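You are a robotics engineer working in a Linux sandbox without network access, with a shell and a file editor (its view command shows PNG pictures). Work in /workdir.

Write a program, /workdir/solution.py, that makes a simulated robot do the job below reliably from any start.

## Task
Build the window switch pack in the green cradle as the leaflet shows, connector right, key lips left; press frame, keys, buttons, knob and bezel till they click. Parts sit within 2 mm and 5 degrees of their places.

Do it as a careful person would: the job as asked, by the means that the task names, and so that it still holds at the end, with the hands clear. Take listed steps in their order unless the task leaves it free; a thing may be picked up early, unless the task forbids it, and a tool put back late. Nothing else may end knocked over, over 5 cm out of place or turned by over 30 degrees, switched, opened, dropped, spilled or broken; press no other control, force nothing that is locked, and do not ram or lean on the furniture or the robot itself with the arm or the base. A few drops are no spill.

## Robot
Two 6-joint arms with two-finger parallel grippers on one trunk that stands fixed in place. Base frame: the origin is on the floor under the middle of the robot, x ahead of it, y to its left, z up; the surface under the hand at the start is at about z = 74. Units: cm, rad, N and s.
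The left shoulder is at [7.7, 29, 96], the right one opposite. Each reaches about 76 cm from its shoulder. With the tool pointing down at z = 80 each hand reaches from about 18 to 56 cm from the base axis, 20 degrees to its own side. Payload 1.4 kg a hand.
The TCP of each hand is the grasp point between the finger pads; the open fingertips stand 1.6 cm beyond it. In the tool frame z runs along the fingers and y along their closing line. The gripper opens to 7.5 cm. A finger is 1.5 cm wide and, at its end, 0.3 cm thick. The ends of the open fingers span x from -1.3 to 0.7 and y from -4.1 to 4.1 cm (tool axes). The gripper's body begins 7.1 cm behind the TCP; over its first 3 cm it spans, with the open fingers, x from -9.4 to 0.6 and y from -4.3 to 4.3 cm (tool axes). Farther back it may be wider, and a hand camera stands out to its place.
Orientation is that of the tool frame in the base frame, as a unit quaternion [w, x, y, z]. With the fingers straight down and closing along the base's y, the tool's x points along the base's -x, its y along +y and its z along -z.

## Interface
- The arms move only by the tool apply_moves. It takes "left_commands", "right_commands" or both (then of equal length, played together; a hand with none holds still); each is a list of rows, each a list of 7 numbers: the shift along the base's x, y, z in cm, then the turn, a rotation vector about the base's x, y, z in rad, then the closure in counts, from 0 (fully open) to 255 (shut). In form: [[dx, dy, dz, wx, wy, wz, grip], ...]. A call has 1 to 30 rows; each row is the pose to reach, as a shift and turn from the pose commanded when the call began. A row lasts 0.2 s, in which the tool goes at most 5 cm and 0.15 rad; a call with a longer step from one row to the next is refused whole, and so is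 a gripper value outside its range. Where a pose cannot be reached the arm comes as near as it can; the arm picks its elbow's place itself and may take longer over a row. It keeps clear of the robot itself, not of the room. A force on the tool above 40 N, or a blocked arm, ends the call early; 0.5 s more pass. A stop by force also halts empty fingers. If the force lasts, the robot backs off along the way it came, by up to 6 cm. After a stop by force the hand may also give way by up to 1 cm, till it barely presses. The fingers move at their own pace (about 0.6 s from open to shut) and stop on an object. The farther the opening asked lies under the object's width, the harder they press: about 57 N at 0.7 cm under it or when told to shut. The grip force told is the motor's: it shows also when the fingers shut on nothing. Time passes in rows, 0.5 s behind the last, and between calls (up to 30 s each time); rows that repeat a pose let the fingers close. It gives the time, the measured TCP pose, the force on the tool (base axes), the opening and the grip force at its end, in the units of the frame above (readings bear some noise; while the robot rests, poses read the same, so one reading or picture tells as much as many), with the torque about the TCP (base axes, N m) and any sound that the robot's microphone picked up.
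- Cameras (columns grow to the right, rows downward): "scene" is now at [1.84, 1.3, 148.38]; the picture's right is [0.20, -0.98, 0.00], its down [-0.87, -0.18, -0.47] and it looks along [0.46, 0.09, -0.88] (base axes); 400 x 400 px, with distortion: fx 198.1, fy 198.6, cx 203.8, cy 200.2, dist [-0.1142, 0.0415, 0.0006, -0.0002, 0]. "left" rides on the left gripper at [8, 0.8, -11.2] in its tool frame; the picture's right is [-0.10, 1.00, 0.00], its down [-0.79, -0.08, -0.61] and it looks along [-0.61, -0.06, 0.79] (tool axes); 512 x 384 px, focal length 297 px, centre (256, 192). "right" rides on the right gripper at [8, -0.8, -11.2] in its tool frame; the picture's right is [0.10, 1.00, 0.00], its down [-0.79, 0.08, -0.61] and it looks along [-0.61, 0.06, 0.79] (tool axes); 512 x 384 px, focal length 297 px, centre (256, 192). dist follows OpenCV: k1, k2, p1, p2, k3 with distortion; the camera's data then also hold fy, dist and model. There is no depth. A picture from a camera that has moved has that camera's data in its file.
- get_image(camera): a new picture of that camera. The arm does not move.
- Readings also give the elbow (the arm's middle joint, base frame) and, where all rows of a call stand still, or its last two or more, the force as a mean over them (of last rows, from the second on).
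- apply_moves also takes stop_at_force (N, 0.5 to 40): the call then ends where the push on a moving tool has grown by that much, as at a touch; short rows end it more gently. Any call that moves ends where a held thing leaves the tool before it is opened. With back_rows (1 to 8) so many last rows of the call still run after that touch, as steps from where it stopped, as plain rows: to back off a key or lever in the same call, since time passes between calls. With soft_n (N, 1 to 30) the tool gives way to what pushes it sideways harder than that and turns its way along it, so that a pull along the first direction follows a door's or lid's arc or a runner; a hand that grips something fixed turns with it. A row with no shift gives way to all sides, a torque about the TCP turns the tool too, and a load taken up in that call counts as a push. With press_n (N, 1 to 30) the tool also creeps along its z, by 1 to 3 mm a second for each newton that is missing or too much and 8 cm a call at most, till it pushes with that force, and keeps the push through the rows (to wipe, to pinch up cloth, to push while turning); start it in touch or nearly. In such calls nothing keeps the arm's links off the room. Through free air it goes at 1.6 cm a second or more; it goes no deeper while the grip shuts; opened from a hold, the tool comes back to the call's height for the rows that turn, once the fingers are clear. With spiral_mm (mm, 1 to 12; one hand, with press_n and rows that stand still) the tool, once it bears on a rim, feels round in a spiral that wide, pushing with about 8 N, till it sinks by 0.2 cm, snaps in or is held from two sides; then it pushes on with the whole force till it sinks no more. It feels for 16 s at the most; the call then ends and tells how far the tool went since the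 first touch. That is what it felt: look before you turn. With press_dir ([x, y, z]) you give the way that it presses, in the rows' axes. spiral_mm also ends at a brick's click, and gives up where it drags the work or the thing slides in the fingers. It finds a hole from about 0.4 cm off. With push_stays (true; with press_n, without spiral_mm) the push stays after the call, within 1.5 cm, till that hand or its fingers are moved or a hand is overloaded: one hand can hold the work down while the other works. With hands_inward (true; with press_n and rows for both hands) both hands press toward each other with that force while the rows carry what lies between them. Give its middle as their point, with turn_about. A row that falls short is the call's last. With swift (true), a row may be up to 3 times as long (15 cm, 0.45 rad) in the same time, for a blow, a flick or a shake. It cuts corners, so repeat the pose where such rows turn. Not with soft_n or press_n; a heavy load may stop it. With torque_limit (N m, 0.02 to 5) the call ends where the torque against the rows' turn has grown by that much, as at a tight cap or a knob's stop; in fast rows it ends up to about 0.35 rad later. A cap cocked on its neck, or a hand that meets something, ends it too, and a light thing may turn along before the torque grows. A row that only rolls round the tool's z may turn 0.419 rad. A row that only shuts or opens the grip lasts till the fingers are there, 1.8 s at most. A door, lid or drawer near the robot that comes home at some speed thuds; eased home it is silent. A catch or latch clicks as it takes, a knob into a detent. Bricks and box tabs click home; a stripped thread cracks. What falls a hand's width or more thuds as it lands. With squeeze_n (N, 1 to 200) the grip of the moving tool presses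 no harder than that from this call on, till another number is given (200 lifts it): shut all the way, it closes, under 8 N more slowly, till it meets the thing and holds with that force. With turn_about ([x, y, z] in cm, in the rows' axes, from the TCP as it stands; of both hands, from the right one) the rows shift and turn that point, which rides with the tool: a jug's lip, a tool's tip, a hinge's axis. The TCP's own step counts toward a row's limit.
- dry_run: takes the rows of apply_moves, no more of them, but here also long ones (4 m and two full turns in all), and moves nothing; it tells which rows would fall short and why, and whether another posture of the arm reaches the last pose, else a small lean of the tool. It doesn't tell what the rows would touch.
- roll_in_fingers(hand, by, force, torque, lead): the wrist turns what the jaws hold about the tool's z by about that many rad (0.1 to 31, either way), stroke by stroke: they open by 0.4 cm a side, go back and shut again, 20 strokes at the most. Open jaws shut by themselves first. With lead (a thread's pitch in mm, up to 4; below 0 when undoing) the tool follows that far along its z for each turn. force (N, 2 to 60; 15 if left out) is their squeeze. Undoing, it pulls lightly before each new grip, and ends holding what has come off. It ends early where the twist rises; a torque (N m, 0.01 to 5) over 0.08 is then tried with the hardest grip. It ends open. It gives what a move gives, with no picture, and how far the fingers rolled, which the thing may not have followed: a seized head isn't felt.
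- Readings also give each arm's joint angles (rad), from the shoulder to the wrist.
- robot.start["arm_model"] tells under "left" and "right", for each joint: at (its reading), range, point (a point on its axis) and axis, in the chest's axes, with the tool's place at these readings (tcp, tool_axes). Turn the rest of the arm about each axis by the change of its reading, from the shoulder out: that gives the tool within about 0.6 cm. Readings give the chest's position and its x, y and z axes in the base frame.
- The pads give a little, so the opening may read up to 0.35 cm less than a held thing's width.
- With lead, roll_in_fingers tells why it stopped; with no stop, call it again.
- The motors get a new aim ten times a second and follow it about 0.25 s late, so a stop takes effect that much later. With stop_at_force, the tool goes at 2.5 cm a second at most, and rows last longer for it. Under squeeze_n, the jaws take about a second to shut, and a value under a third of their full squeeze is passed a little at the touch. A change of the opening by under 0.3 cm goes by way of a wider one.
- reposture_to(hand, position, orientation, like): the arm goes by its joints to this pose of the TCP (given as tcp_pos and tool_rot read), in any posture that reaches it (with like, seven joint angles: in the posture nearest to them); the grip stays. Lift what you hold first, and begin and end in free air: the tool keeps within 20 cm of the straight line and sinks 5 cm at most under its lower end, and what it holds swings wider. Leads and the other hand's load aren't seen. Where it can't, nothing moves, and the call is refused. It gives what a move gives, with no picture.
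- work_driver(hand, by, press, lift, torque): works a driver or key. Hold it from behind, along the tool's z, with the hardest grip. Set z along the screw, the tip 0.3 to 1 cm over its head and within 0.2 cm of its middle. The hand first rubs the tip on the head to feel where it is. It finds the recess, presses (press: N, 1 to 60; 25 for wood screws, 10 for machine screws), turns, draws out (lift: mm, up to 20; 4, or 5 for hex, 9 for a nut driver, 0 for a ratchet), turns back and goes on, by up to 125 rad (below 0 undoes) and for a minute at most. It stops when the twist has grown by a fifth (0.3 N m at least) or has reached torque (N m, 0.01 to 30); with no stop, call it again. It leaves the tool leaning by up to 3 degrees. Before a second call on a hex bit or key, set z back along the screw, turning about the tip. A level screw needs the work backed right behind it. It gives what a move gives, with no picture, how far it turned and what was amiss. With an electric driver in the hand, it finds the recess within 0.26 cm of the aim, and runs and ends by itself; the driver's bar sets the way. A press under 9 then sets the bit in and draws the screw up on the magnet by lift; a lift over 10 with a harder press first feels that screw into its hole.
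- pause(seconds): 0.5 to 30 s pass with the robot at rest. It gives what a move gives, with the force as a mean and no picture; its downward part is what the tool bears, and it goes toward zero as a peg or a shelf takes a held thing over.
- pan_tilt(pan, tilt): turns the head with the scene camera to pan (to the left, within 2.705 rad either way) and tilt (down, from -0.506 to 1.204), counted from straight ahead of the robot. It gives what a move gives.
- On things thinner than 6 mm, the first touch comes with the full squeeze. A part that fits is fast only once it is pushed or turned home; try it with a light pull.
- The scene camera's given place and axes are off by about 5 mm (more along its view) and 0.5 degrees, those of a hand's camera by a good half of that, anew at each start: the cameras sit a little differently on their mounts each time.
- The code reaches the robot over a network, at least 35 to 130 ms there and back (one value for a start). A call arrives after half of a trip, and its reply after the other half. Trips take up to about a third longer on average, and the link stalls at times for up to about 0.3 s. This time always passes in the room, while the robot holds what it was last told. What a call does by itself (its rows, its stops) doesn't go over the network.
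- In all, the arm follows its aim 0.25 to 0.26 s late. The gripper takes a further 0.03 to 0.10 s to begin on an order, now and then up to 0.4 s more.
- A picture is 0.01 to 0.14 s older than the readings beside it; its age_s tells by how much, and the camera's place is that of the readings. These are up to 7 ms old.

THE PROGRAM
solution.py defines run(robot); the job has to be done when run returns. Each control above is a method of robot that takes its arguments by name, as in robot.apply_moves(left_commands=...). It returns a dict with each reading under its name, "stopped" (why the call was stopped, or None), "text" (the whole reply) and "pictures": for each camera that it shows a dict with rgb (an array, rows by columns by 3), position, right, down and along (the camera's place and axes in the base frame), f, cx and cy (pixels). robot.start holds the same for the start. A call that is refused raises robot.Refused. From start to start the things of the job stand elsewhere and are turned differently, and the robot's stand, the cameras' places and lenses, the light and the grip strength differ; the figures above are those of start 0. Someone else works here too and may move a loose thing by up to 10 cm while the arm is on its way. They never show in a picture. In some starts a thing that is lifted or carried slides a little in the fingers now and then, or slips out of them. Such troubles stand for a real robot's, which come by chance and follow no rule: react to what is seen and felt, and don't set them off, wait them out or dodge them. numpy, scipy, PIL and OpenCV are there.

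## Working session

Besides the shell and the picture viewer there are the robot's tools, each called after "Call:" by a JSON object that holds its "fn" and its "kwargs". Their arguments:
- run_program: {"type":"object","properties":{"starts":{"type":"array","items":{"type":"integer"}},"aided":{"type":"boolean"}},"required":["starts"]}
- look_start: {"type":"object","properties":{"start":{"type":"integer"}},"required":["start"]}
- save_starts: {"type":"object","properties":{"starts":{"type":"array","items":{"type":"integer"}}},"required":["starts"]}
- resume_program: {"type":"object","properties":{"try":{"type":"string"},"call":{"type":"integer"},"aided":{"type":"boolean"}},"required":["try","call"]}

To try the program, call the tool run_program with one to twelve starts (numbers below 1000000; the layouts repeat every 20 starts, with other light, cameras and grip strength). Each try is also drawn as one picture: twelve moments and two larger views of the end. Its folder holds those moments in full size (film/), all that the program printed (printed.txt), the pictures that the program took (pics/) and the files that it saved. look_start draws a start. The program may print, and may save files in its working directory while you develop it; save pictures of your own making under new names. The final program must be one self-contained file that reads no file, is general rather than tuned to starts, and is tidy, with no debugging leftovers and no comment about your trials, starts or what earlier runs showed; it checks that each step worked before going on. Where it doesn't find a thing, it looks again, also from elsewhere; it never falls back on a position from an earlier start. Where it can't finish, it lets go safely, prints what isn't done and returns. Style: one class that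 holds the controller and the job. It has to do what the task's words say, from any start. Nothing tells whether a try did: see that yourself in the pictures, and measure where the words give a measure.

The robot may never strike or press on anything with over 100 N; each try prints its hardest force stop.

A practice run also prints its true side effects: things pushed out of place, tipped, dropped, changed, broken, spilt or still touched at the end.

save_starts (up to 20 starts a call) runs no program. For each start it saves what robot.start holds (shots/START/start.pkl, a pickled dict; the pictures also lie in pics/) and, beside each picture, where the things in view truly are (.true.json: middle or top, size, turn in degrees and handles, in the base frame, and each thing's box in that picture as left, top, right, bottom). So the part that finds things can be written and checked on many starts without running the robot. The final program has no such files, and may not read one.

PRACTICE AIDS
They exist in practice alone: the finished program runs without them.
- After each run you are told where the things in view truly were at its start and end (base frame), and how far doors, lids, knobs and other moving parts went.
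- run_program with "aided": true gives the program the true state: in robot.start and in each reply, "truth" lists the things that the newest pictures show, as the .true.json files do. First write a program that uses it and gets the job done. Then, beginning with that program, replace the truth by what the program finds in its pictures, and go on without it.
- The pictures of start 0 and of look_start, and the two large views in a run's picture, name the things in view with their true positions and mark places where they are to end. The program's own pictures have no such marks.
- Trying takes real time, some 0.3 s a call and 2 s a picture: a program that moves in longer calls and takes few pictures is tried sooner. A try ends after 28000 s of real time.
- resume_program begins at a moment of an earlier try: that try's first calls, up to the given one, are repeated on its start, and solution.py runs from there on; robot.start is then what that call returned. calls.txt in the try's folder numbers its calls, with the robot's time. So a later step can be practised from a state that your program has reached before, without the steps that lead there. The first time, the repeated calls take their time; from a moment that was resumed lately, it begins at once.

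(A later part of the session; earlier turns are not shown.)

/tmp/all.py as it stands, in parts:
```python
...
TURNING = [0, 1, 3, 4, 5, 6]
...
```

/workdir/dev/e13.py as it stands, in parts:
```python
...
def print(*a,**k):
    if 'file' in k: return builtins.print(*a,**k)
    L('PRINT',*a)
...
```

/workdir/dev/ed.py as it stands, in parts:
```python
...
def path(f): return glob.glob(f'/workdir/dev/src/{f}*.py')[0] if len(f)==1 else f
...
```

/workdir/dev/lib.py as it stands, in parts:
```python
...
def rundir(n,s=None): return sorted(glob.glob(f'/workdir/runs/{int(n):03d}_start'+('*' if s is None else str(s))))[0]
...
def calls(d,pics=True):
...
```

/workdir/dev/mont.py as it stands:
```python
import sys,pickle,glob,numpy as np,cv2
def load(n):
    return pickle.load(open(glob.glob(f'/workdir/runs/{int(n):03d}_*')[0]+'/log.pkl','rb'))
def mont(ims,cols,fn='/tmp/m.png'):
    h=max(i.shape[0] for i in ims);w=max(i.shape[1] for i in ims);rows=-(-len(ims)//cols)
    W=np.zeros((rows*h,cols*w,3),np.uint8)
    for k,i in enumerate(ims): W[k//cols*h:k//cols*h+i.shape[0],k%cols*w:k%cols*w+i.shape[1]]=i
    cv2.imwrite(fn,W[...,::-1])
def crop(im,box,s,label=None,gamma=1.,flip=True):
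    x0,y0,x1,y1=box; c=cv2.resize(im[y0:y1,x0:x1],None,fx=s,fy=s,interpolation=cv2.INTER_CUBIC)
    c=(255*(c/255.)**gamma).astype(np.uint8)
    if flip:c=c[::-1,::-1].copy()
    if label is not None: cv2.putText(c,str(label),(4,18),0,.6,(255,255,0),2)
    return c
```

View /workdir/dev/sheet.png

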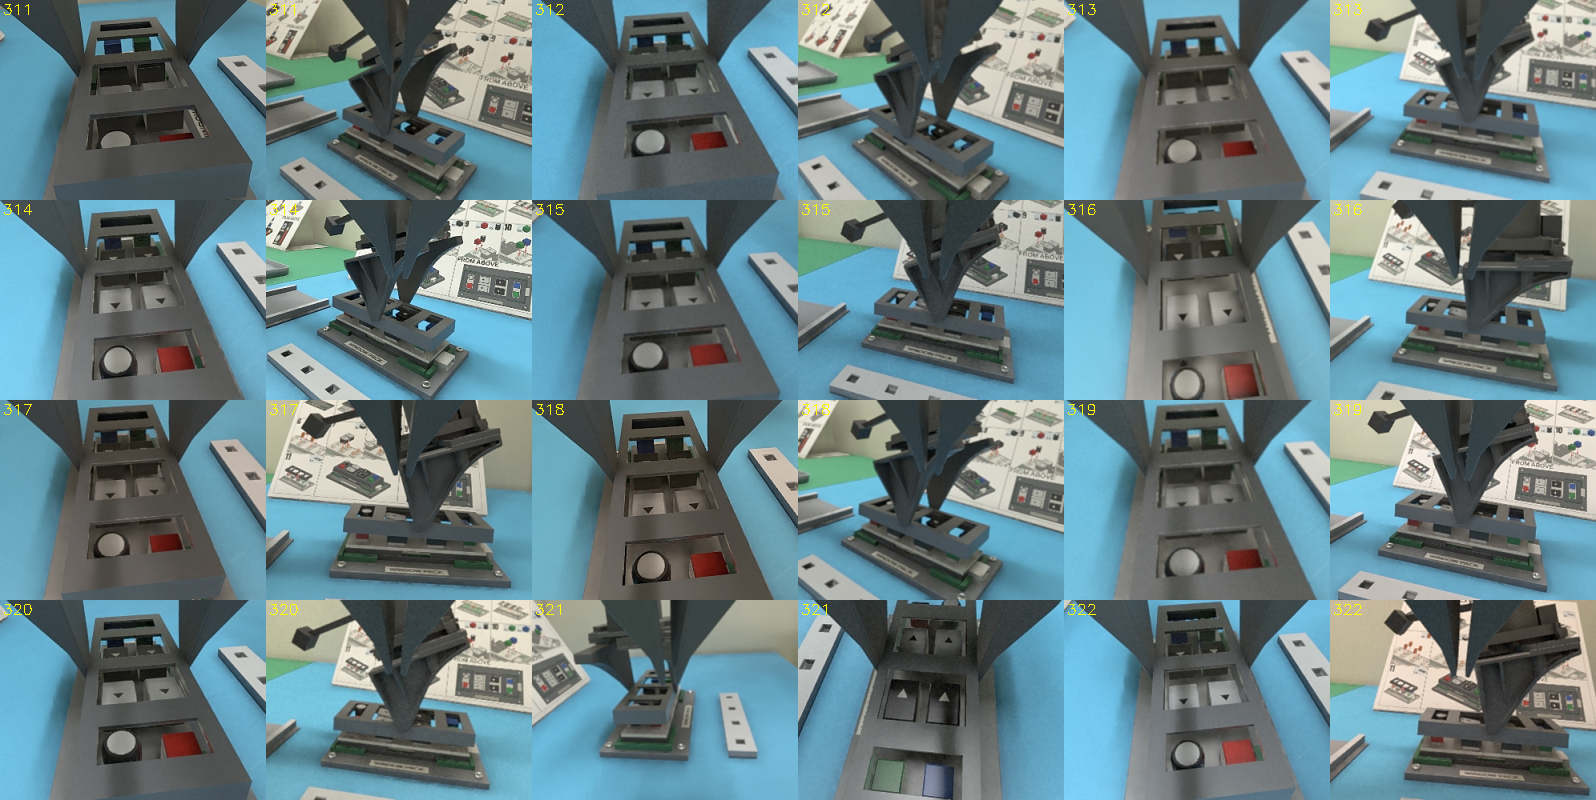

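View /workdir/runs/043_start313/film.png

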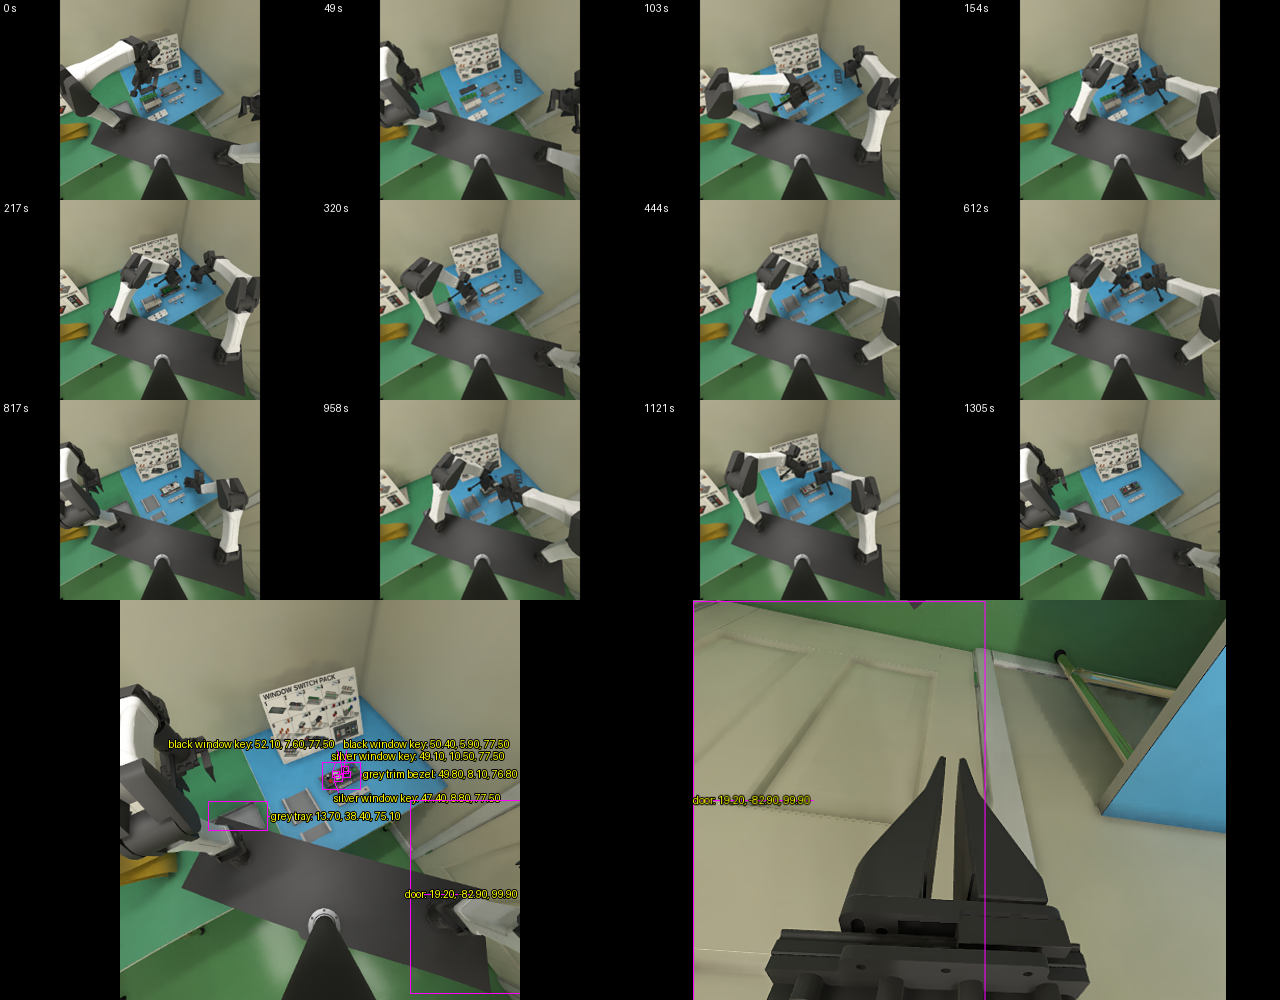

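Call:
{"fn": "run_program", "kwargs": {"starts": [323,324,325,326,327,328,329,330,331,333,334,339], "aided": false}}

```text
start 323: the program ran to its end; ended at 1203 s after 593 calls; force stops 0; side effects: none; picture: runs/044_start323/film.png
truly, at the start (base frame, cm): dark grey housing middle [37.3, 32.9, 74.9], turned -42.0 degrees; green circuit board middle [29.5, 28.3, 75.2], turned -45.0 degrees; silicone key pad middle [25.8, 19.8, 75.5], turned -43.0 degrees; orange pusher middle [41.4, 45.5, 75.0], turned -30.0 degrees; orange pusher middle [34.6, 15.6, 75.0], turned -57.0 degrees; orange pusher middle [50.9, 17.4, 75.0], turned 76.0 degrees; orange pusher middle [44.9, -10.6, 75.0], turned -147.0 degrees; white guide frame middle [34.3, -0.9, 74.7], turned 115.0 degrees; silver window key middle [54.9, -2.5, 74.9], turned -64.0 degrees; silver window key middle [48.4, -3.2, 74.9], turned -60.0 degrees; black window key middle [52.5, 2.0, 74.9], turned -90.0 degrees; black window key middle [55.3, -9.9, 74.9], turned -174.0 degrees; green push button middle [58.7, -4.2, 74.7], turned 150.0 degrees; black mirror knob middle [44.8, -19.0, 75.0], turned 99.0 degrees; grey trim bezel middle [62.1, 7.5, 74.7], turned -49.0 degrees; leaflet middle [67.0, 31.0, 87.3], turned -42.0 degrees
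truly, at the end (base frame, cm): dark grey housing middle [46.8, 11.2, 75.7], turned -45.0 degrees; white guide frame middle [46.3, 11.7, 76.7], turned -45.0 degrees; silver window key middle [43.8, 12.4, 77.5], turned -46.0 degrees; silver window key middle [45.5, 14.1, 77.5], turned -46.0 degrees; black window key middle [48.5, 11.1, 77.5], turned -45.0 degrees; black window key middle [46.8, 9.4, 77.5], turned -45.0 degrees; red push button middle [41.3, 14.9, 77.5], turned -135.0 degrees; blue push button middle [51.2, 8.4, 77.5], turned -45.0 degrees; green push button middle [49.5, 6.7, 77.5], turned 45.0 degrees; black mirror knob middle [43.0, 16.6, 77.7], turned 49.0 degrees; grey trim bezel middle [46.3, 11.7, 76.8], turned 135.0 degrees; grey tray middle [10.1, 41.9, 75.1], turned -45.0 degrees; door middle [15.7, -79.3, 99.9], turned to 0.0 degrees (shut 0.0, open 100.0)
truly, parts that move: door turns from 0 (shut) to 100 (open) degrees: 0 at the start, 0 to 0 on the way, 0 at the end
The switch pack is built.

start 324: the program ran to its end; ended at 1137 s after 563 calls; force stops 0; side effects: none; picture: runs/044_start324/film.png
truly, at the start (base frame, cm): dark grey housing middle [54.1, 28.2, 74.9], turned -41.0 degrees; green circuit board middle [39.9, 27.6, 75.4], turned -58.0 degrees; silicone key pad middle [33.6, 22.7, 75.5], turned -44.0 degrees; orange pusher middle [41.3, 16.1, 75.0], turned 131.0 degrees; orange pusher middle [64.5, -2.2, 75.0], turned 17.0 degrees; orange pusher middle [61.2, 20.4, 75.0], turned 144.0 degrees; orange pusher middle [40.5, 6.4, 75.0], turned -173.0 degrees; white guide frame middle [27.9, 15.2, 75.7], turned -49.0 degrees; silver window key middle [62.3, 2.6, 74.9], turned -24.0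 degrees; silver window key middle [59.5, -9.7, 74.9], turned -66.0 degrees; black window key middle [55.1, -4.1, 74.9], turned -53.0 degrees; black window key middle [69.9, -12.4, 74.9], turned 114.0 degrees; red push button middle [50.6, -6.8, 74.7], turned -166.0 degrees; blue push button middle [48.6, 39.8, 74.7], turned -4.0 degrees; green push button middle [49.7, -15.1, 74.7], turned 56.0 degrees; black mirror knob middle [38.9, 0.3, 75.0], turned 25.0 degrees
truly, at the end (base frame, cm): dark grey housing middle [53.9, 11.1, 75.7], turned -45.0 degrees; white guide frame middle [53.4, 11.6, 76.7], turned -45.0 degrees; silver window key middle [52.6, 14.1, 77.5], turned -45.0 degrees; silver window key middle [50.9, 12.4, 77.5], turned -45.0 degrees; black window key middle [55.6, 11.1, 77.5], turned -45.0 degrees; black window key middle [53.9, 9.4, 77.5], turned -46.0 degrees; red push button middle [48.4, 14.9, 77.5], turned 136.0 degrees; blue push button middle [58.3, 8.4, 77.5], turned -45.0 degrees; green push button middle [56.6, 6.7, 77.5], turned -44.0 degrees; black mirror knob middle [50.1, 16.6, 77.7], turned -27.0 degrees; grey trim bezel middle [53.4, 11.6, 76.8], turned -45.0 degrees; grey tray middle [17.2, 41.9, 75.1], turned -45.0 degrees; door middle [22.8, -79.3, 99.9], turned to 0.0 degrees (shut 0.0, open 100.0)
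truly, parts that move: door turns from 0 (shut) to 100 (open) degrees: 0 at the start, 0 to 0 on the way, 0 at the end
The switch pack is built.

start 325: the program ran to its end; ended at 1253 s after 646 calls; force stops 0; side effects: none; picture: runs/044_start325/film.png
truly, at the start (base frame, cm): dark grey housing middle [58.4, -10.4, 74.9], turned -93.0 degrees; green circuit board middle [49.4, -8.9, 75.4], turned -89.0 degrees; silicone key pad middle [41.0, -7.9, 75.5], turned -92.0 degrees; orange pusher middle [35.0, -31.5, 75.0], turned 131.0 degrees; orange pusher middle [39.6, -48.3, 75.0], turned 170.0 degrees; orange pusher middle [31.6, -42.1, 75.0], turned -176.0 degrees; orange pusher middle [32.6, -18.4, 75.0], turned -22.0 degrees; white guide frame middle [33.7, -8.0, 75.7], turned -84.0 degrees; silver window key middle [50.5, -42.9, 74.9], turned 47.0 degrees; black window key middle [37.7, -52.3, 74.9], turned 149.0 degrees; red push button middle [28.4, -19.4, 74.7], turned -6.0 degrees; blue push button middle [31.8, -29.8, 74.7], turned 95.0 degrees; green push button middle [64.9, -15.1, 74.7], turned -131.0 degrees; black mirror knob middle [36.2, -25.0, 75.0], turned -32.0 degrees; grey trim bezel middle [60.3, -35.8, 74.7], turned -85.0 degrees; grey tray middle [46.8, 17.5, 75.1], turned -90.0 degrees
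truly, at the end (base frame, cm): dark grey housing middle [51.0, -30.2, 75.7], turned -90.0 degrees; white guide frame middle [51.0, -29.5, 76.7], turned -90.0 degrees; silver window key middle [52.2, -27.2, 77.5], turned -90.0 degrees; silver window key middle [49.8, -27.2, 77.5], turned -91.0 degrees; black window key middle [49.8, -31.4, 77.5], turned -91.0 degrees; black window key middle [52.2, -31.4, 77.5], turned -90.0 degrees; red push button middle [49.8, -23.7, 77.5], turned -90.0 degrees; blue push button middle [52.2, -35.3, 77.5], turned -90.0 degrees; green push button middle [49.8, -35.3, 77.5], turned 90.0 degrees; black mirror knob middle [52.2, -23.7, 77.7], turned -104.0 degrees; grey trim bezel middle [51.0, -29.5, 76.8], turned 90.0 degrees; red dusting brush middle [31.8, 71.2, 74.9], turned -180.0 degrees; orange grease pot middle [39.8, 68.3, 75.7], turned -90.0 degrees; grey tray middle [46.8, 17.5, 75.1], turned -90.0 degrees
Trying again: the pusher does not go in.
The switch pack is built.

start 326: the program ran to its end; ended at 1400 s after 677 calls; force stops 0; side effects: none; picture: runs/044_start326/film.png
truly, at the start (base frame, cm): dark grey housing middle [47.1, 27.9, 74.9], turned -62.0 degrees; green circuit board middle [32.7, 26.9, 75.4], turned -61.0 degrees; silicone key pad middle [26.0, 22.3, 75.5], turned -46.0 degrees; orange pusher middle [56.0, -8.6, 75.0], turned -147.0 degrees; orange pusher middle [47.3, -8.9, 75.0], turned 93.0 degrees; orange pusher middle [33.0, 3.0, 75.0], turned 29.0 degrees; orange pusher middle [50.2, -10.8, 75.0], turned -85.0 degrees; white guide frame middle [44.0, 5.2, 75.6], turned 120.0 degrees; silver window key middle [57.6, 2.6, 74.9], turned -21.0 degrees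; silver window key middle [59.2, 11.2, 74.9], turned -66.0 degrees; black window key middle [50.9, -5.1, 74.9], turned -52.0 degrees; black window key middle [39.9, -4.0, 74.9], turned -62.0 degrees; red push button middle [60.7, -2.3, 74.7], turned -6.0 degrees; blue push button middle [30.2, 0.9, 74.7], turned -85.0 degrees; green push button middle [30.4, 8.0, 74.7], turned 156.0 degrees; grey trim bezel middle [70.4, -7.1, 74.7], turned 48.0 degrees
truly, at the end (base frame, cm): dark grey housing middle [46.8, 11.2, 75.7], turned -45.0 degrees; white guide frame middle [46.3, 11.7, 76.7], turned -45.0 degrees; silver window key middle [43.8, 12.4, 77.5], turned -46.0 degrees; silver window key middle [45.5, 14.1, 77.5], turned -47.0 degrees; black window key middle [46.8, 9.4, 77.5], turned -45.0 degrees; black window key middle [48.5, 11.1, 77.5], turned -45.0 degrees; red push button middle [41.3, 14.9, 77.5], turned -134.0 degrees; blue push button middle [51.2, 8.4, 77.5], turned -135.0 degrees; green push button middle [49.5, 6.7, 77.5], turned 45.0 degrees; black mirror knob middle [43.0, 16.6, 77.7], turned -84.0 degrees; grey trim bezel middle [46.3, 11.7, 76.8], turned -45.0 degrees; grey tray middle [10.1, 41.9, 75.1], turned -45.0 degrees; door middle [15.7, -79.3, 99.9], turned to 0.0 degrees (shut 0.0, open 100.0)
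truly, parts that move: door turns from 0 (shut) to 100 (open) degrees: 0 at the start, 0 to 0 on the way, 0 at the end
Trying again: the fingers have not caught the frame.
Trying again: the fingers have not caught the frame.
Trying again: the left arm stopped short: stopped in row 8 (left hand): the held thing left the tool; the commanded pose is now the measured one.
The switch pack is built.

start 327: the program ran to its end; ended at 1393 s after 669 calls; force stops 0; side effects: none; picture: runs/044_start327/film.png
truly, at the start (base frame, cm): dark grey housing middle [64.5, 9.3, 74.9], turned 86.0 degrees; green circuit board middle [56.0, 11.3, 75.4], turned -90.0 degrees; silicone key pad middle [49.2, 10.9, 75.5], turned -96.0 degrees; orange pusher middle [43.5, -24.6, 75.0], turned 47.0 degrees; orange pusher middle [45.0, 1.0, 75.0], turned 149.0 degrees; orange pusher middle [55.1, 20.6, 75.0], turned -96.0 degrees; white guide frame middle [37.7, 10.5, 75.7], turned -93.0 degrees; silver window key middle [59.9, -24.8, 74.9], turned -108.0 degrees; silver window key middle [57.7, -30.7, 74.9], turned -131.0 degrees; black window key middle [49.2, -24.0, 74.9], turned -97.0 degrees; red push button middle [67.6, -6.5, 74.7], turned -76.0 degrees; blue push button middle [36.4, 0.7, 74.7], turned -82.0 degrees; green push button middle [31.5, 13.0, 74.7], turned -40.0 degrees; black mirror knob middle [36.8, -22.5, 75.0], turned -77.0 degrees; grey trim bezel middle [65.8, -19.6, 74.7], turned 90.0 degrees; grey tray middle [51.8, 37.5, 75.1], turned -90.0 degrees
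truly, at the end (base frame, cm): dark grey housing middle [56.0, -10.2, 75.7], turned -90.0 degrees; white guide frame middle [56.0, -9.5, 76.7], turned -90.0 degrees; silver window key middle [54.8, -7.2, 77.5], turned -91.0 degrees; silver window key middle [57.2, -7.2, 77.5], turned -89.0 degrees; black window key middle [57.2, -11.4, 77.5], turned -91.0 degrees; black window key middle [54.8, -11.4, 77.5], turned -90.0 degrees; red push button middle [54.8, -3.7, 77.5], turned 180.0 degrees; blue push button middle [57.2, -15.3, 77.5], turned 90.0 degrees; black mirror knob middle [57.2, -3.7, 77.7], turned -155.0 degrees; grey trim bezel middle [56.0, -9.5, 76.8], turned -90.0 degrees; grey tray middle [51.8, 37.5, 75.1], turned -90.0 degrees
The switch pack is built.

start 328: the program ran to its end; ended at 1479 s after 775 calls; force stops 0; side effects: none; picture: runs/044_start328/film.png
truly, at the start (base frame, cm): dark grey housing middle [50.2, 23.8, 74.9], turned 115.0 degrees; green circuit board middle [35.5, 23.9, 75.4], turned -54.0 degrees; silicone key pad middle [29.6, 17.3, 75.5], turned -45.0 degrees; orange pusher middle [48.7, 0.1, 74.4], turned 120.0 degrees; orange pusher middle [24.2, 2.2, 75.0], turned 69.0 degrees; orange pusher middle [36.6, -1.6, 75.0], turned 136.0 degrees; orange pusher middle [51.3, -5.4, 75.0], turned 57.0 degrees; white guide frame middle [23.8, 11.4, 75.7], turned -41.0 degrees; silver window key middle [58.6, -2.1, 74.9], turned -125.0 degrees; silver window key middle [63.5, -0.1, 74.9], turned 113.0 degrees; black window key middle [39.5, -4.8, 74.9], turned -52.0 degrees; black window key middle [48.3, -14.6, 74.9], turned -47.0 degrees; red push button middle [28.6, -2.0, 74.7], turned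 13.0 degrees; green push button middle [57.9, -12.9, 74.7], turned 30.0 degrees; black mirror knob middle [43.4, 14.8, 75.0], turned 39.0 degrees; grey trim bezel middle [68.0, 6.9, 74.7], turned 143.0 degrees
truly, at the end (base frame, cm): white guide frame middle [49.8, 8.1, 76.7], turned -45.0 degrees; silver window key middle [49.0, 10.6, 77.5], turned -45.0 degrees; silver window key middle [47.4, 8.8, 77.5], turned -45.0 degrees; black window key middle [52.0, 7.6, 77.5], turned -45.0 degrees; black window key middle [50.3, 5.9, 77.5], turned -44.0 degrees; red push button middle [44.8, 11.3, 77.5], turned -45.0 degrees; blue push button middle [54.8, 4.9, 77.5], turned -134.0 degrees; green push button middle [53.1, 3.2, 77.5], turned -135.0 degrees; black mirror knob middle [46.5, 13.1, 77.7], turned -10.0 degrees; grey trim bezel middle [49.8, 8.1, 76.8], turned -45.0 degrees; grey tray middle [13.7, 38.4, 75.1], turned -45.0 degrees; door middle [19.2, -82.9, 99.9], turned to 0.0 degrees (shut 0.0, open 100.0)
truly, parts that move: door turns from 0 (shut) to 100 (open) degrees: 0 at the start, 0 to 0 on the way, 0 at the end
Trying again: the right arm stopped short: stopped in row 27 (right hand): the held thing left the tool; the commanded pose is now the measured one.
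The switch pack is built.

start 329: the program ran to its end; ended at 1299 s after 650 calls; force stops 0; side effects: none; picture: runs/044_start329/film.png
truly, at the start (base frame, cm): dark grey housing middle [46.9, 24.7, 74.9], turned 127.0 degrees; green circuit board middle [36.7, 23.7, 75.4], turned -43.0 degrees; silicone key pad middle [29.0, 17.9, 75.5], turned -46.0 degrees; orange pusher middle [30.3, 0.1, 75.0], turned -179.0 degrees; orange pusher middle [34.3, 0.9, 75.0], turned -74.0 degrees; orange pusher middle [44.3, -19.6, 75.0], turned 77.0 degrees; orange pusher middle [54.9, 13.9, 75.0], turned 54.0 degrees; white guide frame middle [21.9, 10.0, 75.7], turned -43.0 degrees; silver window key middle [58.7, -0.8, 74.9], turned -44.0 degrees; silver window key middle [56.6, -12.6, 74.9], turned -66.0 degrees; black window key middle [56.9, -5.2, 74.9], turned -80.0 degrees; black window key middle [56.8, -18.7, 74.9], turned 19.0 degrees; red push button middle [50.4, -14.1, 74.7], turned -161.0 degrees; blue push button middle [44.7, 5.0, 74.7], turned 136.0 degrees; green push button middle [61.2, 15.9, 74.7], turned -57.0 degrees; black mirror knob middle [71.1, -14.9, 75.0], turned 120.0 degrees
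truly, at the end (base frame, cm): white guide frame middle [49.9, 8.2, 76.7], turned -45.0 degrees; silver window key middle [47.4, 8.9, 77.5], turned -45.0 degrees; silver window key middle [49.1, 10.6, 77.5], turned -45.0 degrees; black window key middle [50.4, 5.9, 77.5], turned -44.0 degrees; black window key middle [52.1, 7.7, 77.5], turned -45.0 degrees; red push button middle [44.9, 11.4, 77.5], turned 135.0 degrees; blue push button middle [54.8, 4.9, 77.5], turned 45.0 degrees; green push button middle [53.1, 3.2, 77.5], turned -135.0 degrees; black mirror knob middle [46.6, 13.1, 77.7], turned 65.0 degrees; grey trim bezel middle [49.9, 8.2, 76.8], turned 135.0 degrees; grey tray middle [13.7, 38.4, 75.1], turned -45.0 degrees; door middle [19.2, -82.9, 99.9], turned to 0.0 degrees (shut 0.0, open 100.0)
truly, parts that move: door turns from 0 (shut) to 100 (open) degrees: 0 at the start, 0 to 0 on the way, 0 at the end
Trying again: the blue button has slid in the fingers.
The switch pack is built.

start 330: the program ran to its end; ended at 1143 s after 581 calls; force stops 0; side effects: none; picture: runs/044_start330/film.png
truly, at the start (base frame, cm): dark grey housing middle [56.0, -13.1, 74.9], turned -89.0 degrees; green circuit board middle [46.9, -14.5, 75.4], turned -98.0 degrees; silicone key pad middle [37.3, -12.5, 75.5], turned -89.0 degrees; orange pusher middle [36.5, -45.3, 75.0], turned -75.0 degrees; orange pusher middle [29.3, -63.0, 75.0], turned 19.0 degrees; orange pusher middle [31.2, -34.7, 75.0], turned 123.0 degrees; orange pusher middle [25.0, -54.1, 75.0], turned 151.0 degrees; white guide frame middle [30.5, -13.3, 75.7], turned -88.0 degrees; silver window key middle [45.1, -45.7, 74.9], turned -95.0 degrees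; silver window key middle [48.2, -53.7, 74.9], turned -91.0 degrees; black window key middle [44.2, -53.6, 74.9], turned -77.0 degrees; black window key middle [28.1, -45.2, 74.9], turned -109.0 degrees; red push button middle [30.1, -27.1, 74.7], turned -120.0 degrees; blue push button middle [54.8, -24.9, 74.7], turned 134.0 degrees; green push button middle [40.1, -33.5, 74.7], turned -158.0 degrees; black mirror knob middle [40.7, -45.7, 75.0], turned -11.0 degrees
truly, at the end (base frame, cm): dark grey housing middle [46.0, -35.2, 75.7], turned -90.0 degrees; white guide frame middle [46.0, -34.5, 76.7], turned -90.0 degrees; silver window key middle [47.2, -32.2, 77.5], turned -90.0 degrees; silver window key middle [44.8, -32.2, 77.5], turned -90.0 degrees; black window key middle [44.8, -36.4, 77.5], turned -90.0 degrees; black window key middle [47.2, -36.4, 77.5], turned -91.0 degrees; red push button middle [44.8, -28.7, 77.5], turned 90.0 degrees; blue push button middle [47.1, -40.3, 77.5], turned 0.0 degrees; green push button middle [44.7, -40.3, 77.5], turned 90.0 degrees; black mirror knob middle [47.2, -28.7, 77.7], turned -107.0 degrees; grey trim bezel middle [46.0, -34.5, 76.8], turned 90.0 degrees
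The switch pack is built.

start 331: the program ran to its end; ended at 1342 s after 657 calls; force stops 0; side effects: none; picture: runs/044_start331/film.png
truly, at the start (base frame, cm): dark grey housing middle [44.0, 29.3, 74.9], turned -42.0 degrees; green circuit board middle [34.8, 22.4, 75.4], turned -43.0 degrees; silicone key pad middle [30.2, 17.5, 75.5], turned -49.0 degrees; orange pusher middle [56.0, -7.3, 75.0], turned 100.0 degrees; orange pusher middle [40.2, 9.7, 75.0], turned 68.0 degrees; orange pusher middle [42.3, -14.9, 75.0], turned 105.0 degrees; orange pusher middle [45.3, 20.6, 75.0], turned -93.0 degrees; white guide frame middle [23.1, 9.2, 75.7], turned -22.0 degrees; silver window key middle [60.8, 0.0, 74.9], turned -76.0 degrees; black window key middle [51.0, -5.6, 74.9], turned 51.0 degrees; black window key middle [47.3, -14.0, 74.9], turned -62.0 degrees; red push button middle [52.6, 15.6, 74.7], turned -26.0 degrees; green push button middle [45.0, -8.0, 74.7], turned 20.0 degrees; black mirror knob middle [48.9, 18.2, 75.0], turned 176.0 degrees; grey trim bezel middle [64.9, 9.0, 74.7], turned -47.0 degrees; grey tray middle [13.7, 38.4, 75.1], turned -45.0 degrees
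truly, at the end (base frame, cm): white guide frame middle [49.8, 8.1, 76.7], turned -45.0 degrees; silver window key middle [49.1, 10.6, 77.5], turned -47.0 degrees; silver window key middle [47.4, 8.8, 77.5], turned -46.0 degrees; black window key middle [50.4, 5.9, 77.5], turned -46.0 degrees; black window key middle [52.0, 7.6, 77.5], turned -45.0 degrees; red push button middle [44.8, 11.3, 77.5], turned -45.0 degrees; blue push button middle [54.8, 4.9, 77.5], turned 135.0 degrees; green push button middle [53.1, 3.2, 77.5], turned -44.0 degrees; black mirror knob middle [46.5, 13.0, 77.7], turned 128.0 degrees; grey trim bezel middle [49.8, 8.1, 76.8], turned 135.0 degrees; grey tray middle [13.7, 38.4, 75.1], turned -45.0 degrees; door middle [19.2, -82.9, 99.9], turned to 0.0 degrees (shut 0.0, open 100.0)
truly, parts that move: door turns from 0 (shut) to 100 (open) degrees: 0 at the start, 0 to 0 on the way, 0 at the end
The switch pack is built.

start 333: the program ran to its end; ended at 1284 s after 681 calls; force stops 0; side effects: none; picture: runs/044_start333/film.png
truly, at the start (base frame, cm): dark grey housing middle [44.4, 26.0, 74.9], turned -47.0 degrees; green circuit board middle [36.7, 23.4, 75.4], turned -49.0 degrees; silicone key pad middle [31.9, 18.0, 75.5], turned -47.0 degrees; orange pusher middle [37.4, 0.6, 75.0], turned -66.0 degrees; orange pusher middle [49.7, 28.2, 75.0], turned 74.0 degrees; white guide frame middle [23.5, 11.2, 75.7], turned -45.0 degrees; silver window key middle [62.6, 1.1, 74.9], turned -59.0 degrees; silver window key middle [55.6, -12.6, 74.9], turned -45.0 degrees; black window key middle [56.2, -6.2, 74.9], turned -45.0 degrees; red push button middle [41.3, 13.2, 74.7], turned 73.0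 degrees; blue push button middle [64.6, 6.5, 74.7], turned -149.0 degrees; black mirror knob middle [40.1, -3.8, 75.0], turned -24.0 degrees; grey trim bezel middle [71.2, -13.7, 74.7], turned 11.0 degrees; grey tray middle [13.7, 38.4, 75.1], turned -45.0 degrees; leaflet middle [71.2, 25.3, 87.3], turned -47.0 degrees; door middle [19.2, -82.9, 99.9], turned to 0.0 degrees (shut 0.0, open 100.0)
truly, at the end (base frame, cm): dark grey housing middle [50.3, 7.6, 75.7], turned -45.0 degrees; white guide frame middle [49.8, 8.1, 76.7], turned -45.0 degrees; silver window key middle [47.4, 8.8, 77.5], turned -45.0 degrees; silver window key middle [49.1, 10.5, 77.5], turned -44.0 degrees; black window key middle [50.4, 5.8, 77.5], turned -45.0 degrees; black window key middle [52.1, 7.5, 77.5], turned -45.0 degrees; red push button middle [44.9, 11.3, 77.5], turned -45.0 degrees; black mirror knob middle [46.6, 13.0, 77.7], turned -76.0 degrees; grey trim bezel middle [49.8, 8.1, 76.8], turned -45.0 degrees; grey tray middle [13.7, 38.4, 75.1], turned -45.0 degrees; door middle [19.2, -82.9, 99.9], turned to 0.0 degrees (shut 0.0, open 100.0)
truly, parts that move: door turns from 0 (shut) to 100 (open) degrees: 0 at the start, 0 to 0 on the way, 0 at the end
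Trying again: the left arm stopped short: stopped in row 18 (left hand): the arm was blocked; the commanded pose is now the measured one.
The switch pack is built.

start 334: the program ran to its end; ended at 1148 s after 563 calls; force stops 0; side effects: none; picture: runs/044_start334/film.png
truly, at the start (base frame, cm): dark grey housing middle [43.4, 28.3, 74.9], turned -38.0 degrees; green circuit board middle [32.7, 26.4, 75.4], turned -46.0 degrees; silicone key pad middle [27.0, 20.5, 75.5], turned -48.0 degrees; orange pusher middle [38.7, -2.8, 75.0], turned 38.0 degrees; orange pusher middle [35.2, -10.3, 75.0], turned 128.0 degrees; orange pusher middle [25.0, 0.7, 75.0], turned -16.0 degrees; orange pusher middle [45.4, 1.2, 75.0], turned -5.0 degrees; white guide frame middle [21.2, 14.9, 75.7], turned -55.0 degrees; silver window key middle [58.2, 4.2, 74.9], turned -40.0 degrees; silver window key middle [60.6, -19.0, 74.9], turned -158.0 degrees; black window key middle [42.7, -7.5, 74.9], turned -32.0 degrees; black window key middle [63.1, -9.5, 74.9], turned 121.0 degrees; red push button middle [39.0, -13.8, 74.7], turned -28.0 degrees; blue push button middle [53.5, 1.4, 74.7], turned 28.0 degrees; green push button middle [47.7, -6.3, 74.7], turned 86.0 degrees; black mirror knob middle [31.9, 5.3, 75.0], turned 121.0 degrees
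truly, at the end (base frame, cm): dark grey housing middle [46.8, 11.2, 75.7], turned -45.0 degrees; white guide frame middle [46.3, 11.7, 76.7], turned -45.0 degrees; silver window key middle [45.5, 14.1, 77.5], turned -46.0 degrees; silver window key middle [43.8, 12.4, 77.5], turned -45.0 degrees; black window key middle [48.5, 11.1, 77.5], turned -45.0 degrees; black window key middle [46.8, 9.4, 77.5], turned -45.0 degrees; red push button middle [41.3, 14.9, 77.5], turned -134.0 degrees; blue push button middle [51.2, 8.4, 77.5], turned -45.0 degrees; green push button middle [49.6, 6.7, 77.5], turned -45.0 degrees; black mirror knob middle [43.0, 16.6, 77.7], turned 80.0 degrees; grey trim bezel middle [46.3, 11.7, 76.8], turned 135.0 degrees; grey tray middle [10.1, 41.9, 75.1], turned -45.0 degrees; door middle [15.7, -79.3, 99.9], turned to 0.0 degrees (shut 0.0, open 100.0); leaflet middle [61.9, 36.6, 87.3], turned -34.0 degrees
truly, parts that move: door turns from 0 (shut) to 100 (open) degrees: 0 at the start, 0 to 0 on the way, 0 at the end
Trying again: the left arm stopped short: out of reach.
The switch pack is built.

start 339: the program ran to its end; ended at 1301 s after 646 calls; force stops 0; side effects: none; picture: runs/044_start339/film.png
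truly, at the start (base frame, cm): dark grey housing middle [44.7, 30.5, 74.9], turned -45.0 degrees; green circuit board middle [34.5, 30.3, 74.1], turned -46.0 degrees; silicone key pad middle [24.6, 20.9, 75.5], turned -43.0 degrees; orange pusher middle [53.0, 18.5, 75.0], turned 51.0 degrees; orange pusher middle [47.6, -3.3, 75.0], turned 118.0 degrees; orange pusher middle [43.4, 21.5, 75.0], turned 108.0 degrees; orange pusher middle [53.7, -2.5, 75.0], turned -153.0 degrees; white guide frame middle [26.3, 6.2, 75.3], turned -47.0 degrees; silver window key middle [58.6, 3.7, 74.9], turned -38.0 degrees; silver window key middle [56.4, 7.3, 74.9], turned -45.0 degrees; black window key middle [52.4, 1.4, 74.9], turned -171.0 degrees; black window key middle [56.8, -5.8, 74.9], turned -94.0 degrees; red push button middle [63.2, 0.1, 74.7], turned 34.0 degrees; blue push button middle [32.7, -2.1, 74.7], turned 108.0 degrees; green push button middle [46.4, -8.4, 74.7], turned -18.0 degrees; black mirror knob middle [34.2, 14.0, 75.0], turned 40.0 degrees
truly, at the end (base frame, cm): dark grey housing middle [46.8, 11.2, 75.7], turned -45.0 degrees; white guide frame middle [46.3, 11.7, 76.7], turned -45.0 degrees; silver window key middle [43.8, 12.4, 77.5], turned -45.0 degrees; silver window key middle [45.5, 14.1, 77.5], turned -46.0 degrees; black window key middle [48.5, 11.1, 77.5], turned -45.0 degrees; black window key middle [46.8, 9.4, 77.5], turned -46.0 degrees; red push button middle [41.3, 14.9, 77.5], turned -45.0 degrees; blue push button middle [51.2, 8.4, 77.5], turned 45.0 degrees; green push button middle [49.5, 6.7, 77.5], turned -135.0 degrees; black mirror knob middle [43.0, 16.6, 77.7], turned 25.0 degrees; grey trim bezel middle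 [46.3, 11.7, 76.8], turned -45.0 degrees; grey tray middle [10.1, 41.9, 75.1], turned -45.0 degrees; door middle [15.7, -79.3, 99.9], turned to 0.0 degrees (shut 0.0, open 100.0)
truly, parts that move: door turns from 0 (shut) to 100 (open) degrees: 0 at the start, 0 to 0 on the way, 0 at the end
Trying again: the blue button has slid in the fingers.
The switch pack is built.
```

```bash
cd /workdir/dev; cat > q.py <<'E'
import glob,os,cv2,numpy as np,json
def pics(d): return [f for _,f in sorted((int(os.path.basename(f).split('_')[0]),f) for f in glob.glob(d+'/pics/*.png'))]
def im(f):
    a=cv2.imread(f);a=a if 'scene' in f else a[::-1,::-1]
    a=cv2.resize((255*(a/255)**.8).astype(np.uint8),(320,240),interpolation=cv2.INTER_AREA);cv2.putText(a,f.split('start')[1].replace('/pics',''),(2,14),0,.5,(0,255,255),1);return a
rows=[]
for d in ('/workdir/runs/043_start313','/workdir/runs/044_start333'):
    L=[l.split() for l in open(d+'/calls.txt')];P=pics(d)[3:]
    k=[i for i,l in enumerate(L) if l[-1]=='pause'][-1];n=sum(l[-1]=='get_image' for l in L[:k])
    print(d,[(l[0],l[1],l[-1][:3]) for l in L[k-8:k+8]])
    for f in P[n-2:n+1]: j=json.load(open(f[:-3]+'json'));print(os.path.basename(f),j['position'],j['along'])
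    rows.append(np.hstack([im(f) for f in P[n-3:n+2]]))
rows.append(np.hstack([im(f) for f in pics('/workdir/runs/044_start327')[-2:]+pics('/workdir/runs/044_start333')[-3:]]))
cv2.imwrite('sheet.png',np.vstack(rows))
E
python3 q.py
```

```text
/workdir/runs/043_start313 [('601', '1131.6', 'app'), ('602', '1131.6', 'get'), ('603', '1133.7', 'app'), ('604', '1135.7', 'app'), ('605', '1137.2', 'app'), ('606', '1137.3', 'get'), ('607', '1139.2', 'app'), ('608', '1144.0', 'app'), ('609', '1145.1', 'pau'), ('610', '1146.3', 'app'), ('611', '1147.1', 'rep'), ('612', '1151.0', 'app'), ('613', '1151.1', 'get'), ('614', '1154.1', 'app'), ('615', '1155.6', 'app'), ('616', '1157.2', 'app')]
651_left.png [59.43, 19.14, 79.36] [0.4095, -0.9054, -0.1122]
655_left.png [59.99, 19.65, 76.6] [0.3998, -0.9101, -0.1088]
662_left.png [31.24, 12.44, 78.95] [0.4039, -0.9066, -0.1229]
/workdir/runs/044_start333 [('586', '1099.6', 'app'), ('587', '1101.6', 'app'), ('588', '1102.7', 'app'), ('589', '1104.9', 'app'), ('590', '1106.5', 'app'), ('591', '1106.6', 'get'), ('592', '1108.5', 'app'), ('593', '1113.4', 'app'), ('594', '1114.5', 'pau'), ('595', '1115.7', 'app'), ('596', '1116.5', 'rep'), ('597', '1120.7', 'app'), ('598', '1120.8', 'get'), ('599', '1123.9', 'app'), ('600', '1125.5', 'app'), ('601', '1127.0', 'app')]
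636_left.png [59.89, 19.32, 79.25] [0.39, -0.9143, -0.11]
643_left.png [60.12, 19.43, 76.88] [0.415, -0.9033, -0.1091]
651_left.png [41.78, 34.3, 79.15] [0.4041, -0.9064, -0.1234]
```

View /workdir/dev/sheet.png

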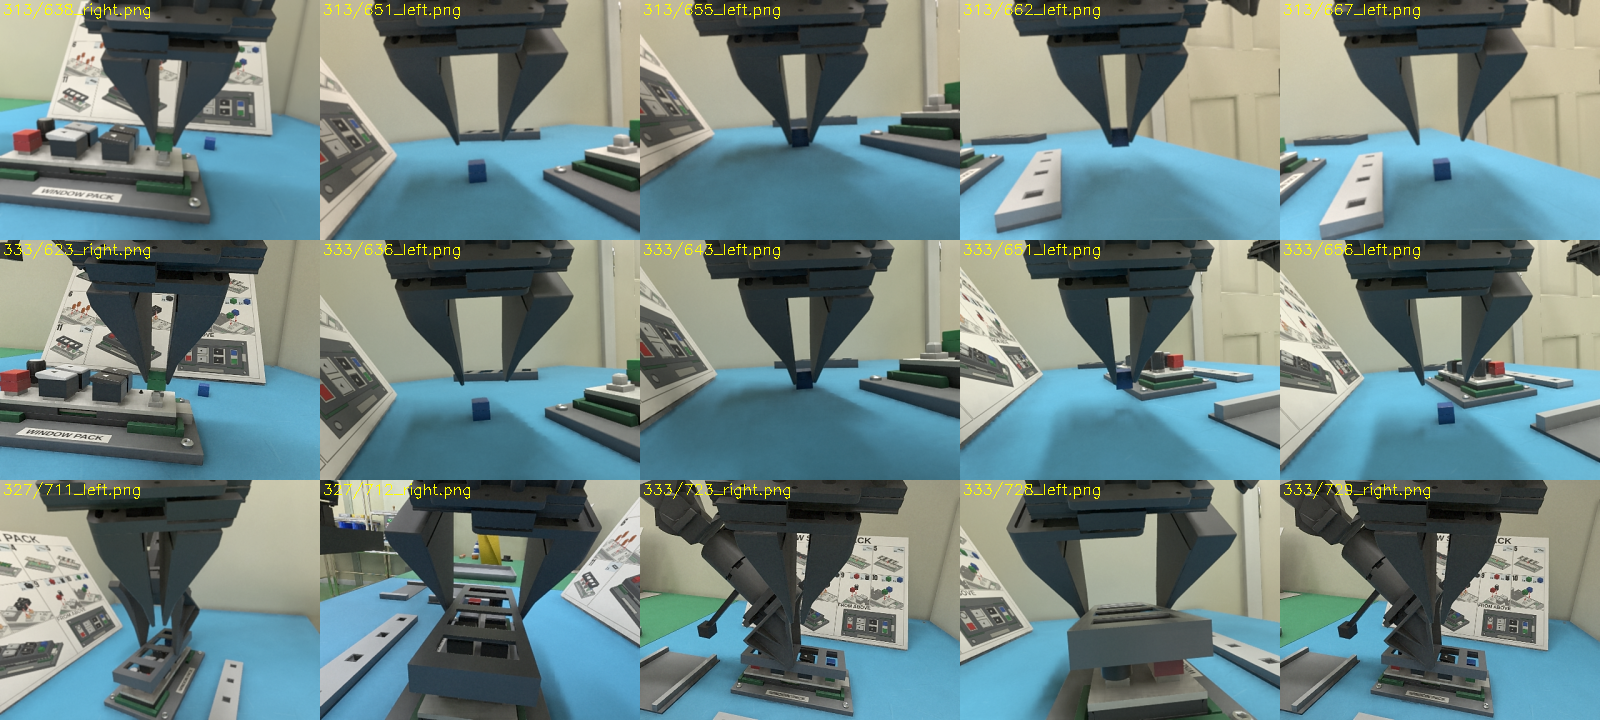

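```bash
cd /workdir/dev; awk '/===== blue/{f=1} /===== bezel/{f=0} f' ../runs/042_start213/log.txt | grep -v "the hardest at 40 N'}$\|stock cpu" | head -16 | cut -c1-200; cat > q.py <<'E'
from lib import *
C=calls(rundir(42,213),False)
for c in C:
    if c[0]=='apply_moves' and 568<=c[2]['n']<=590 and 'left_commands' in c[1]: print(c[2]['n'],len(c[1]['left_commands']),c[2]['left_tcp_pos'],np.array(c[2]['left_joint angles'])[TURNING],c[2]['left_ft_force'],c[2]['right_tcp_pos'])
print(np.array(C[0][2]['arm_model']['left']['range'])[TURNING].T)
ims=[]
for d in ('044_start327','044_start333'):
    f=sorted(glob.glob(f'/workdir/runs/{d}/film/*.png'))[-1];a=cv2.imread(f);print(f,a.shape);ims.append(cv2.resize(a[110:250,140:280],(560,560),interpolation=cv2.INTER_LANCZOS4))
cv2.imwrite('sheet.png',np.hstack(ims))
E
python3 q.py
```

```text
===== blue button 567 1061.7
plan blue button@[11.5  9.2  0. ]76/0 s0.00x0 ('left', 50, 4.8, True)
 look#570 t=1070.6 cpu=0.2 l[ 1.4 -4.5 -1.1 -0.4  0.2  0. ] *blu0.99
   ! 572 apply_moves {'stops so far': '1, the hardest at 40 N', 'stopped': 'stopped in row 3 (left hand): the force on the tool passed its limit at 40 N (the readings are from after the stop); the com
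PRINT Trying again: the left arm stopped short: stopped in row 3 (left hand): the force on the tool passed its limit at 40 N (the readings are from after the stop); the commanded pose is now the measu
plan blue button@[11.5  9.2  0. ]75/0 s0.99x28 ('left', 50, 6.3, True)
 look#578 t=1084.1 cpu=0.4 l[ 1.3 -6.  -0.8 -0.2  0.2 -0.1] *blu0.15 gre0.40
   + new blue button@[12.4  5.3  0.6]97/90 s1.00x28 e0.00 m2.32
   settle#579 [3.3 1.  0.2] 1 [ -5.    1.6 -12.6] 0.8
   settle#581 [-6.3  1.  -5.9] 3 [-0.9  0.2  1.4] 0.9
PRINT Trying again: the fingers have not caught the blue button.
plan blue button@[11.5  9.2  0. ]75/0 s0.15x28 ('left', 50, 7.3, True)
plan blue button@[12.4  5.3  0.6]97/90 s1.00x28 ('right', 50, 4.9, True)
 look#595 t=1118.2 cpu=0.2 r[-0.3  0.3  0.8  0.2 -0.3  0. ] *blu1.00
   settle#596 [-1.1 -1.5 -2.4] 0.6
   settle#597 [ 0.3 -1.3 -0.9] 0.7
569 18 [65.2, 7.37, 76.98] [ 0.27  1.34  0.64  0.54  1.03 -0.67] [-0.4, 0.7, 1.2] [21.14, -42.29, 101.09]
571 5 [64.96, 7.5, 74.35] [ 0.26  1.48  0.45  0.65  1.01 -0.68] [5.6, -2.4, -1.2] [21.15, -42.3, 101.1]
572 3 [65.3, 7.01, 74.57] [ 0.27  1.47  0.46  0.62  1.   -0.69] [-4.5, 0.7, 0.1] [21.18, -42.27, 101.1]
574 14 [63.57, 7.81, 80.49] [ 0.26  1.28  0.59  0.73  1.   -0.71] [-0.1, 0.2, -2.6] [21.18, -42.27, 101.1]
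575 3 [62.79, 8.13, 80.14] [ 0.26  1.26  0.64  0.73  1.   -0.72] [-4.0, 0.8, -2.4] [21.18, -42.27, 101.1]
577 13 [64.37, 6.88, 76.54] [ 0.28  1.32  0.68  0.54  1.02 -0.68] [-9.4, 2.4, 2.2] [21.18, -42.28, 101.1]
579 6 [66.17, 7.3, 76.45] [ 0.26  1.42  0.51  0.58  1.01 -0.69] [2.3, -0.9, 0.7] [21.18, -42.28, 101.1]
580 3 [65.18, 7.05, 75.22] [ 0.27  1.45  0.48  0.62  1.01 -0.69] [2.8, -1.0, 0.3] [21.17, -42.28, 101.1]
581 4 [65.11, 6.97, 74.72] [ 0.27  1.41  0.58  0.55  1.   -0.69] [-7.6, 2.7, 2.3] [21.18, -42.28, 101.1]
582 3 [65.47, 7.02, 75.1] [ 0.27  1.39  0.62  0.5   1.01 -0.69] [-4.7, 1.3, 0.2] [21.18, -42.28, 101.1]
583 3 [65.39, 6.98, 75.19] [ 0.27  1.37  0.67  0.47  1.01 -0.68] [-5.2, 1.6, 0.3] [21.18, -42.28, 101.1]
584 3 [65.66, 6.93, 75.38] [ 0.27  1.36  0.69  0.44  1.01 -0.68] [-2.5, 1.1, 0.3] [21.18, -42.28, 101.1]
585 5 [65.51, 6.97, 74.98] [ 0.27  1.37  0.68  0.44  1.01 -0.68] [-6.0, 1.4, 1.5] [21.18, -42.28, 101.1]
586 5 [65.55, 6.97, 74.98] [ 0.27  1.37  0.68  0.45  1.01 -0.68] [-4.8, 1.1, 0.6] [21.18, -42.28, 101.1]
587 5 [65.54, 7.04, 74.95] [ 0.27  1.37  0.68  0.44  1.01 -0.68] [-3.8, 1.8, 0.8] [21.18, -42.28, 101.1]
588 7 [65.66, 7.03, 78.14] [ 0.27  1.31  0.68  0.5   1.01 -0.68] [1.5, -0.5, -1.6] [21.18, -42.28, 101.1]
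590 30 [19.92, 42.59, 100.94] [-0.68 -0.17  1.86  1.43  1.61 -0.09] [-1.2, -3.0, -2.6] [21.17, -42.28, 101.1]
[[-2.58 -1.54  0.03 -1.54  0.03 -2.06]
 [ 3.02  2.06  3.05  1.54  3.11  2.06]]
/workdir/runs/044_start327/film/11_1393s.png (400, 640, 3)
/workdir/runs/044_start333/film/11_1284s.png (400, 640, 3)
```

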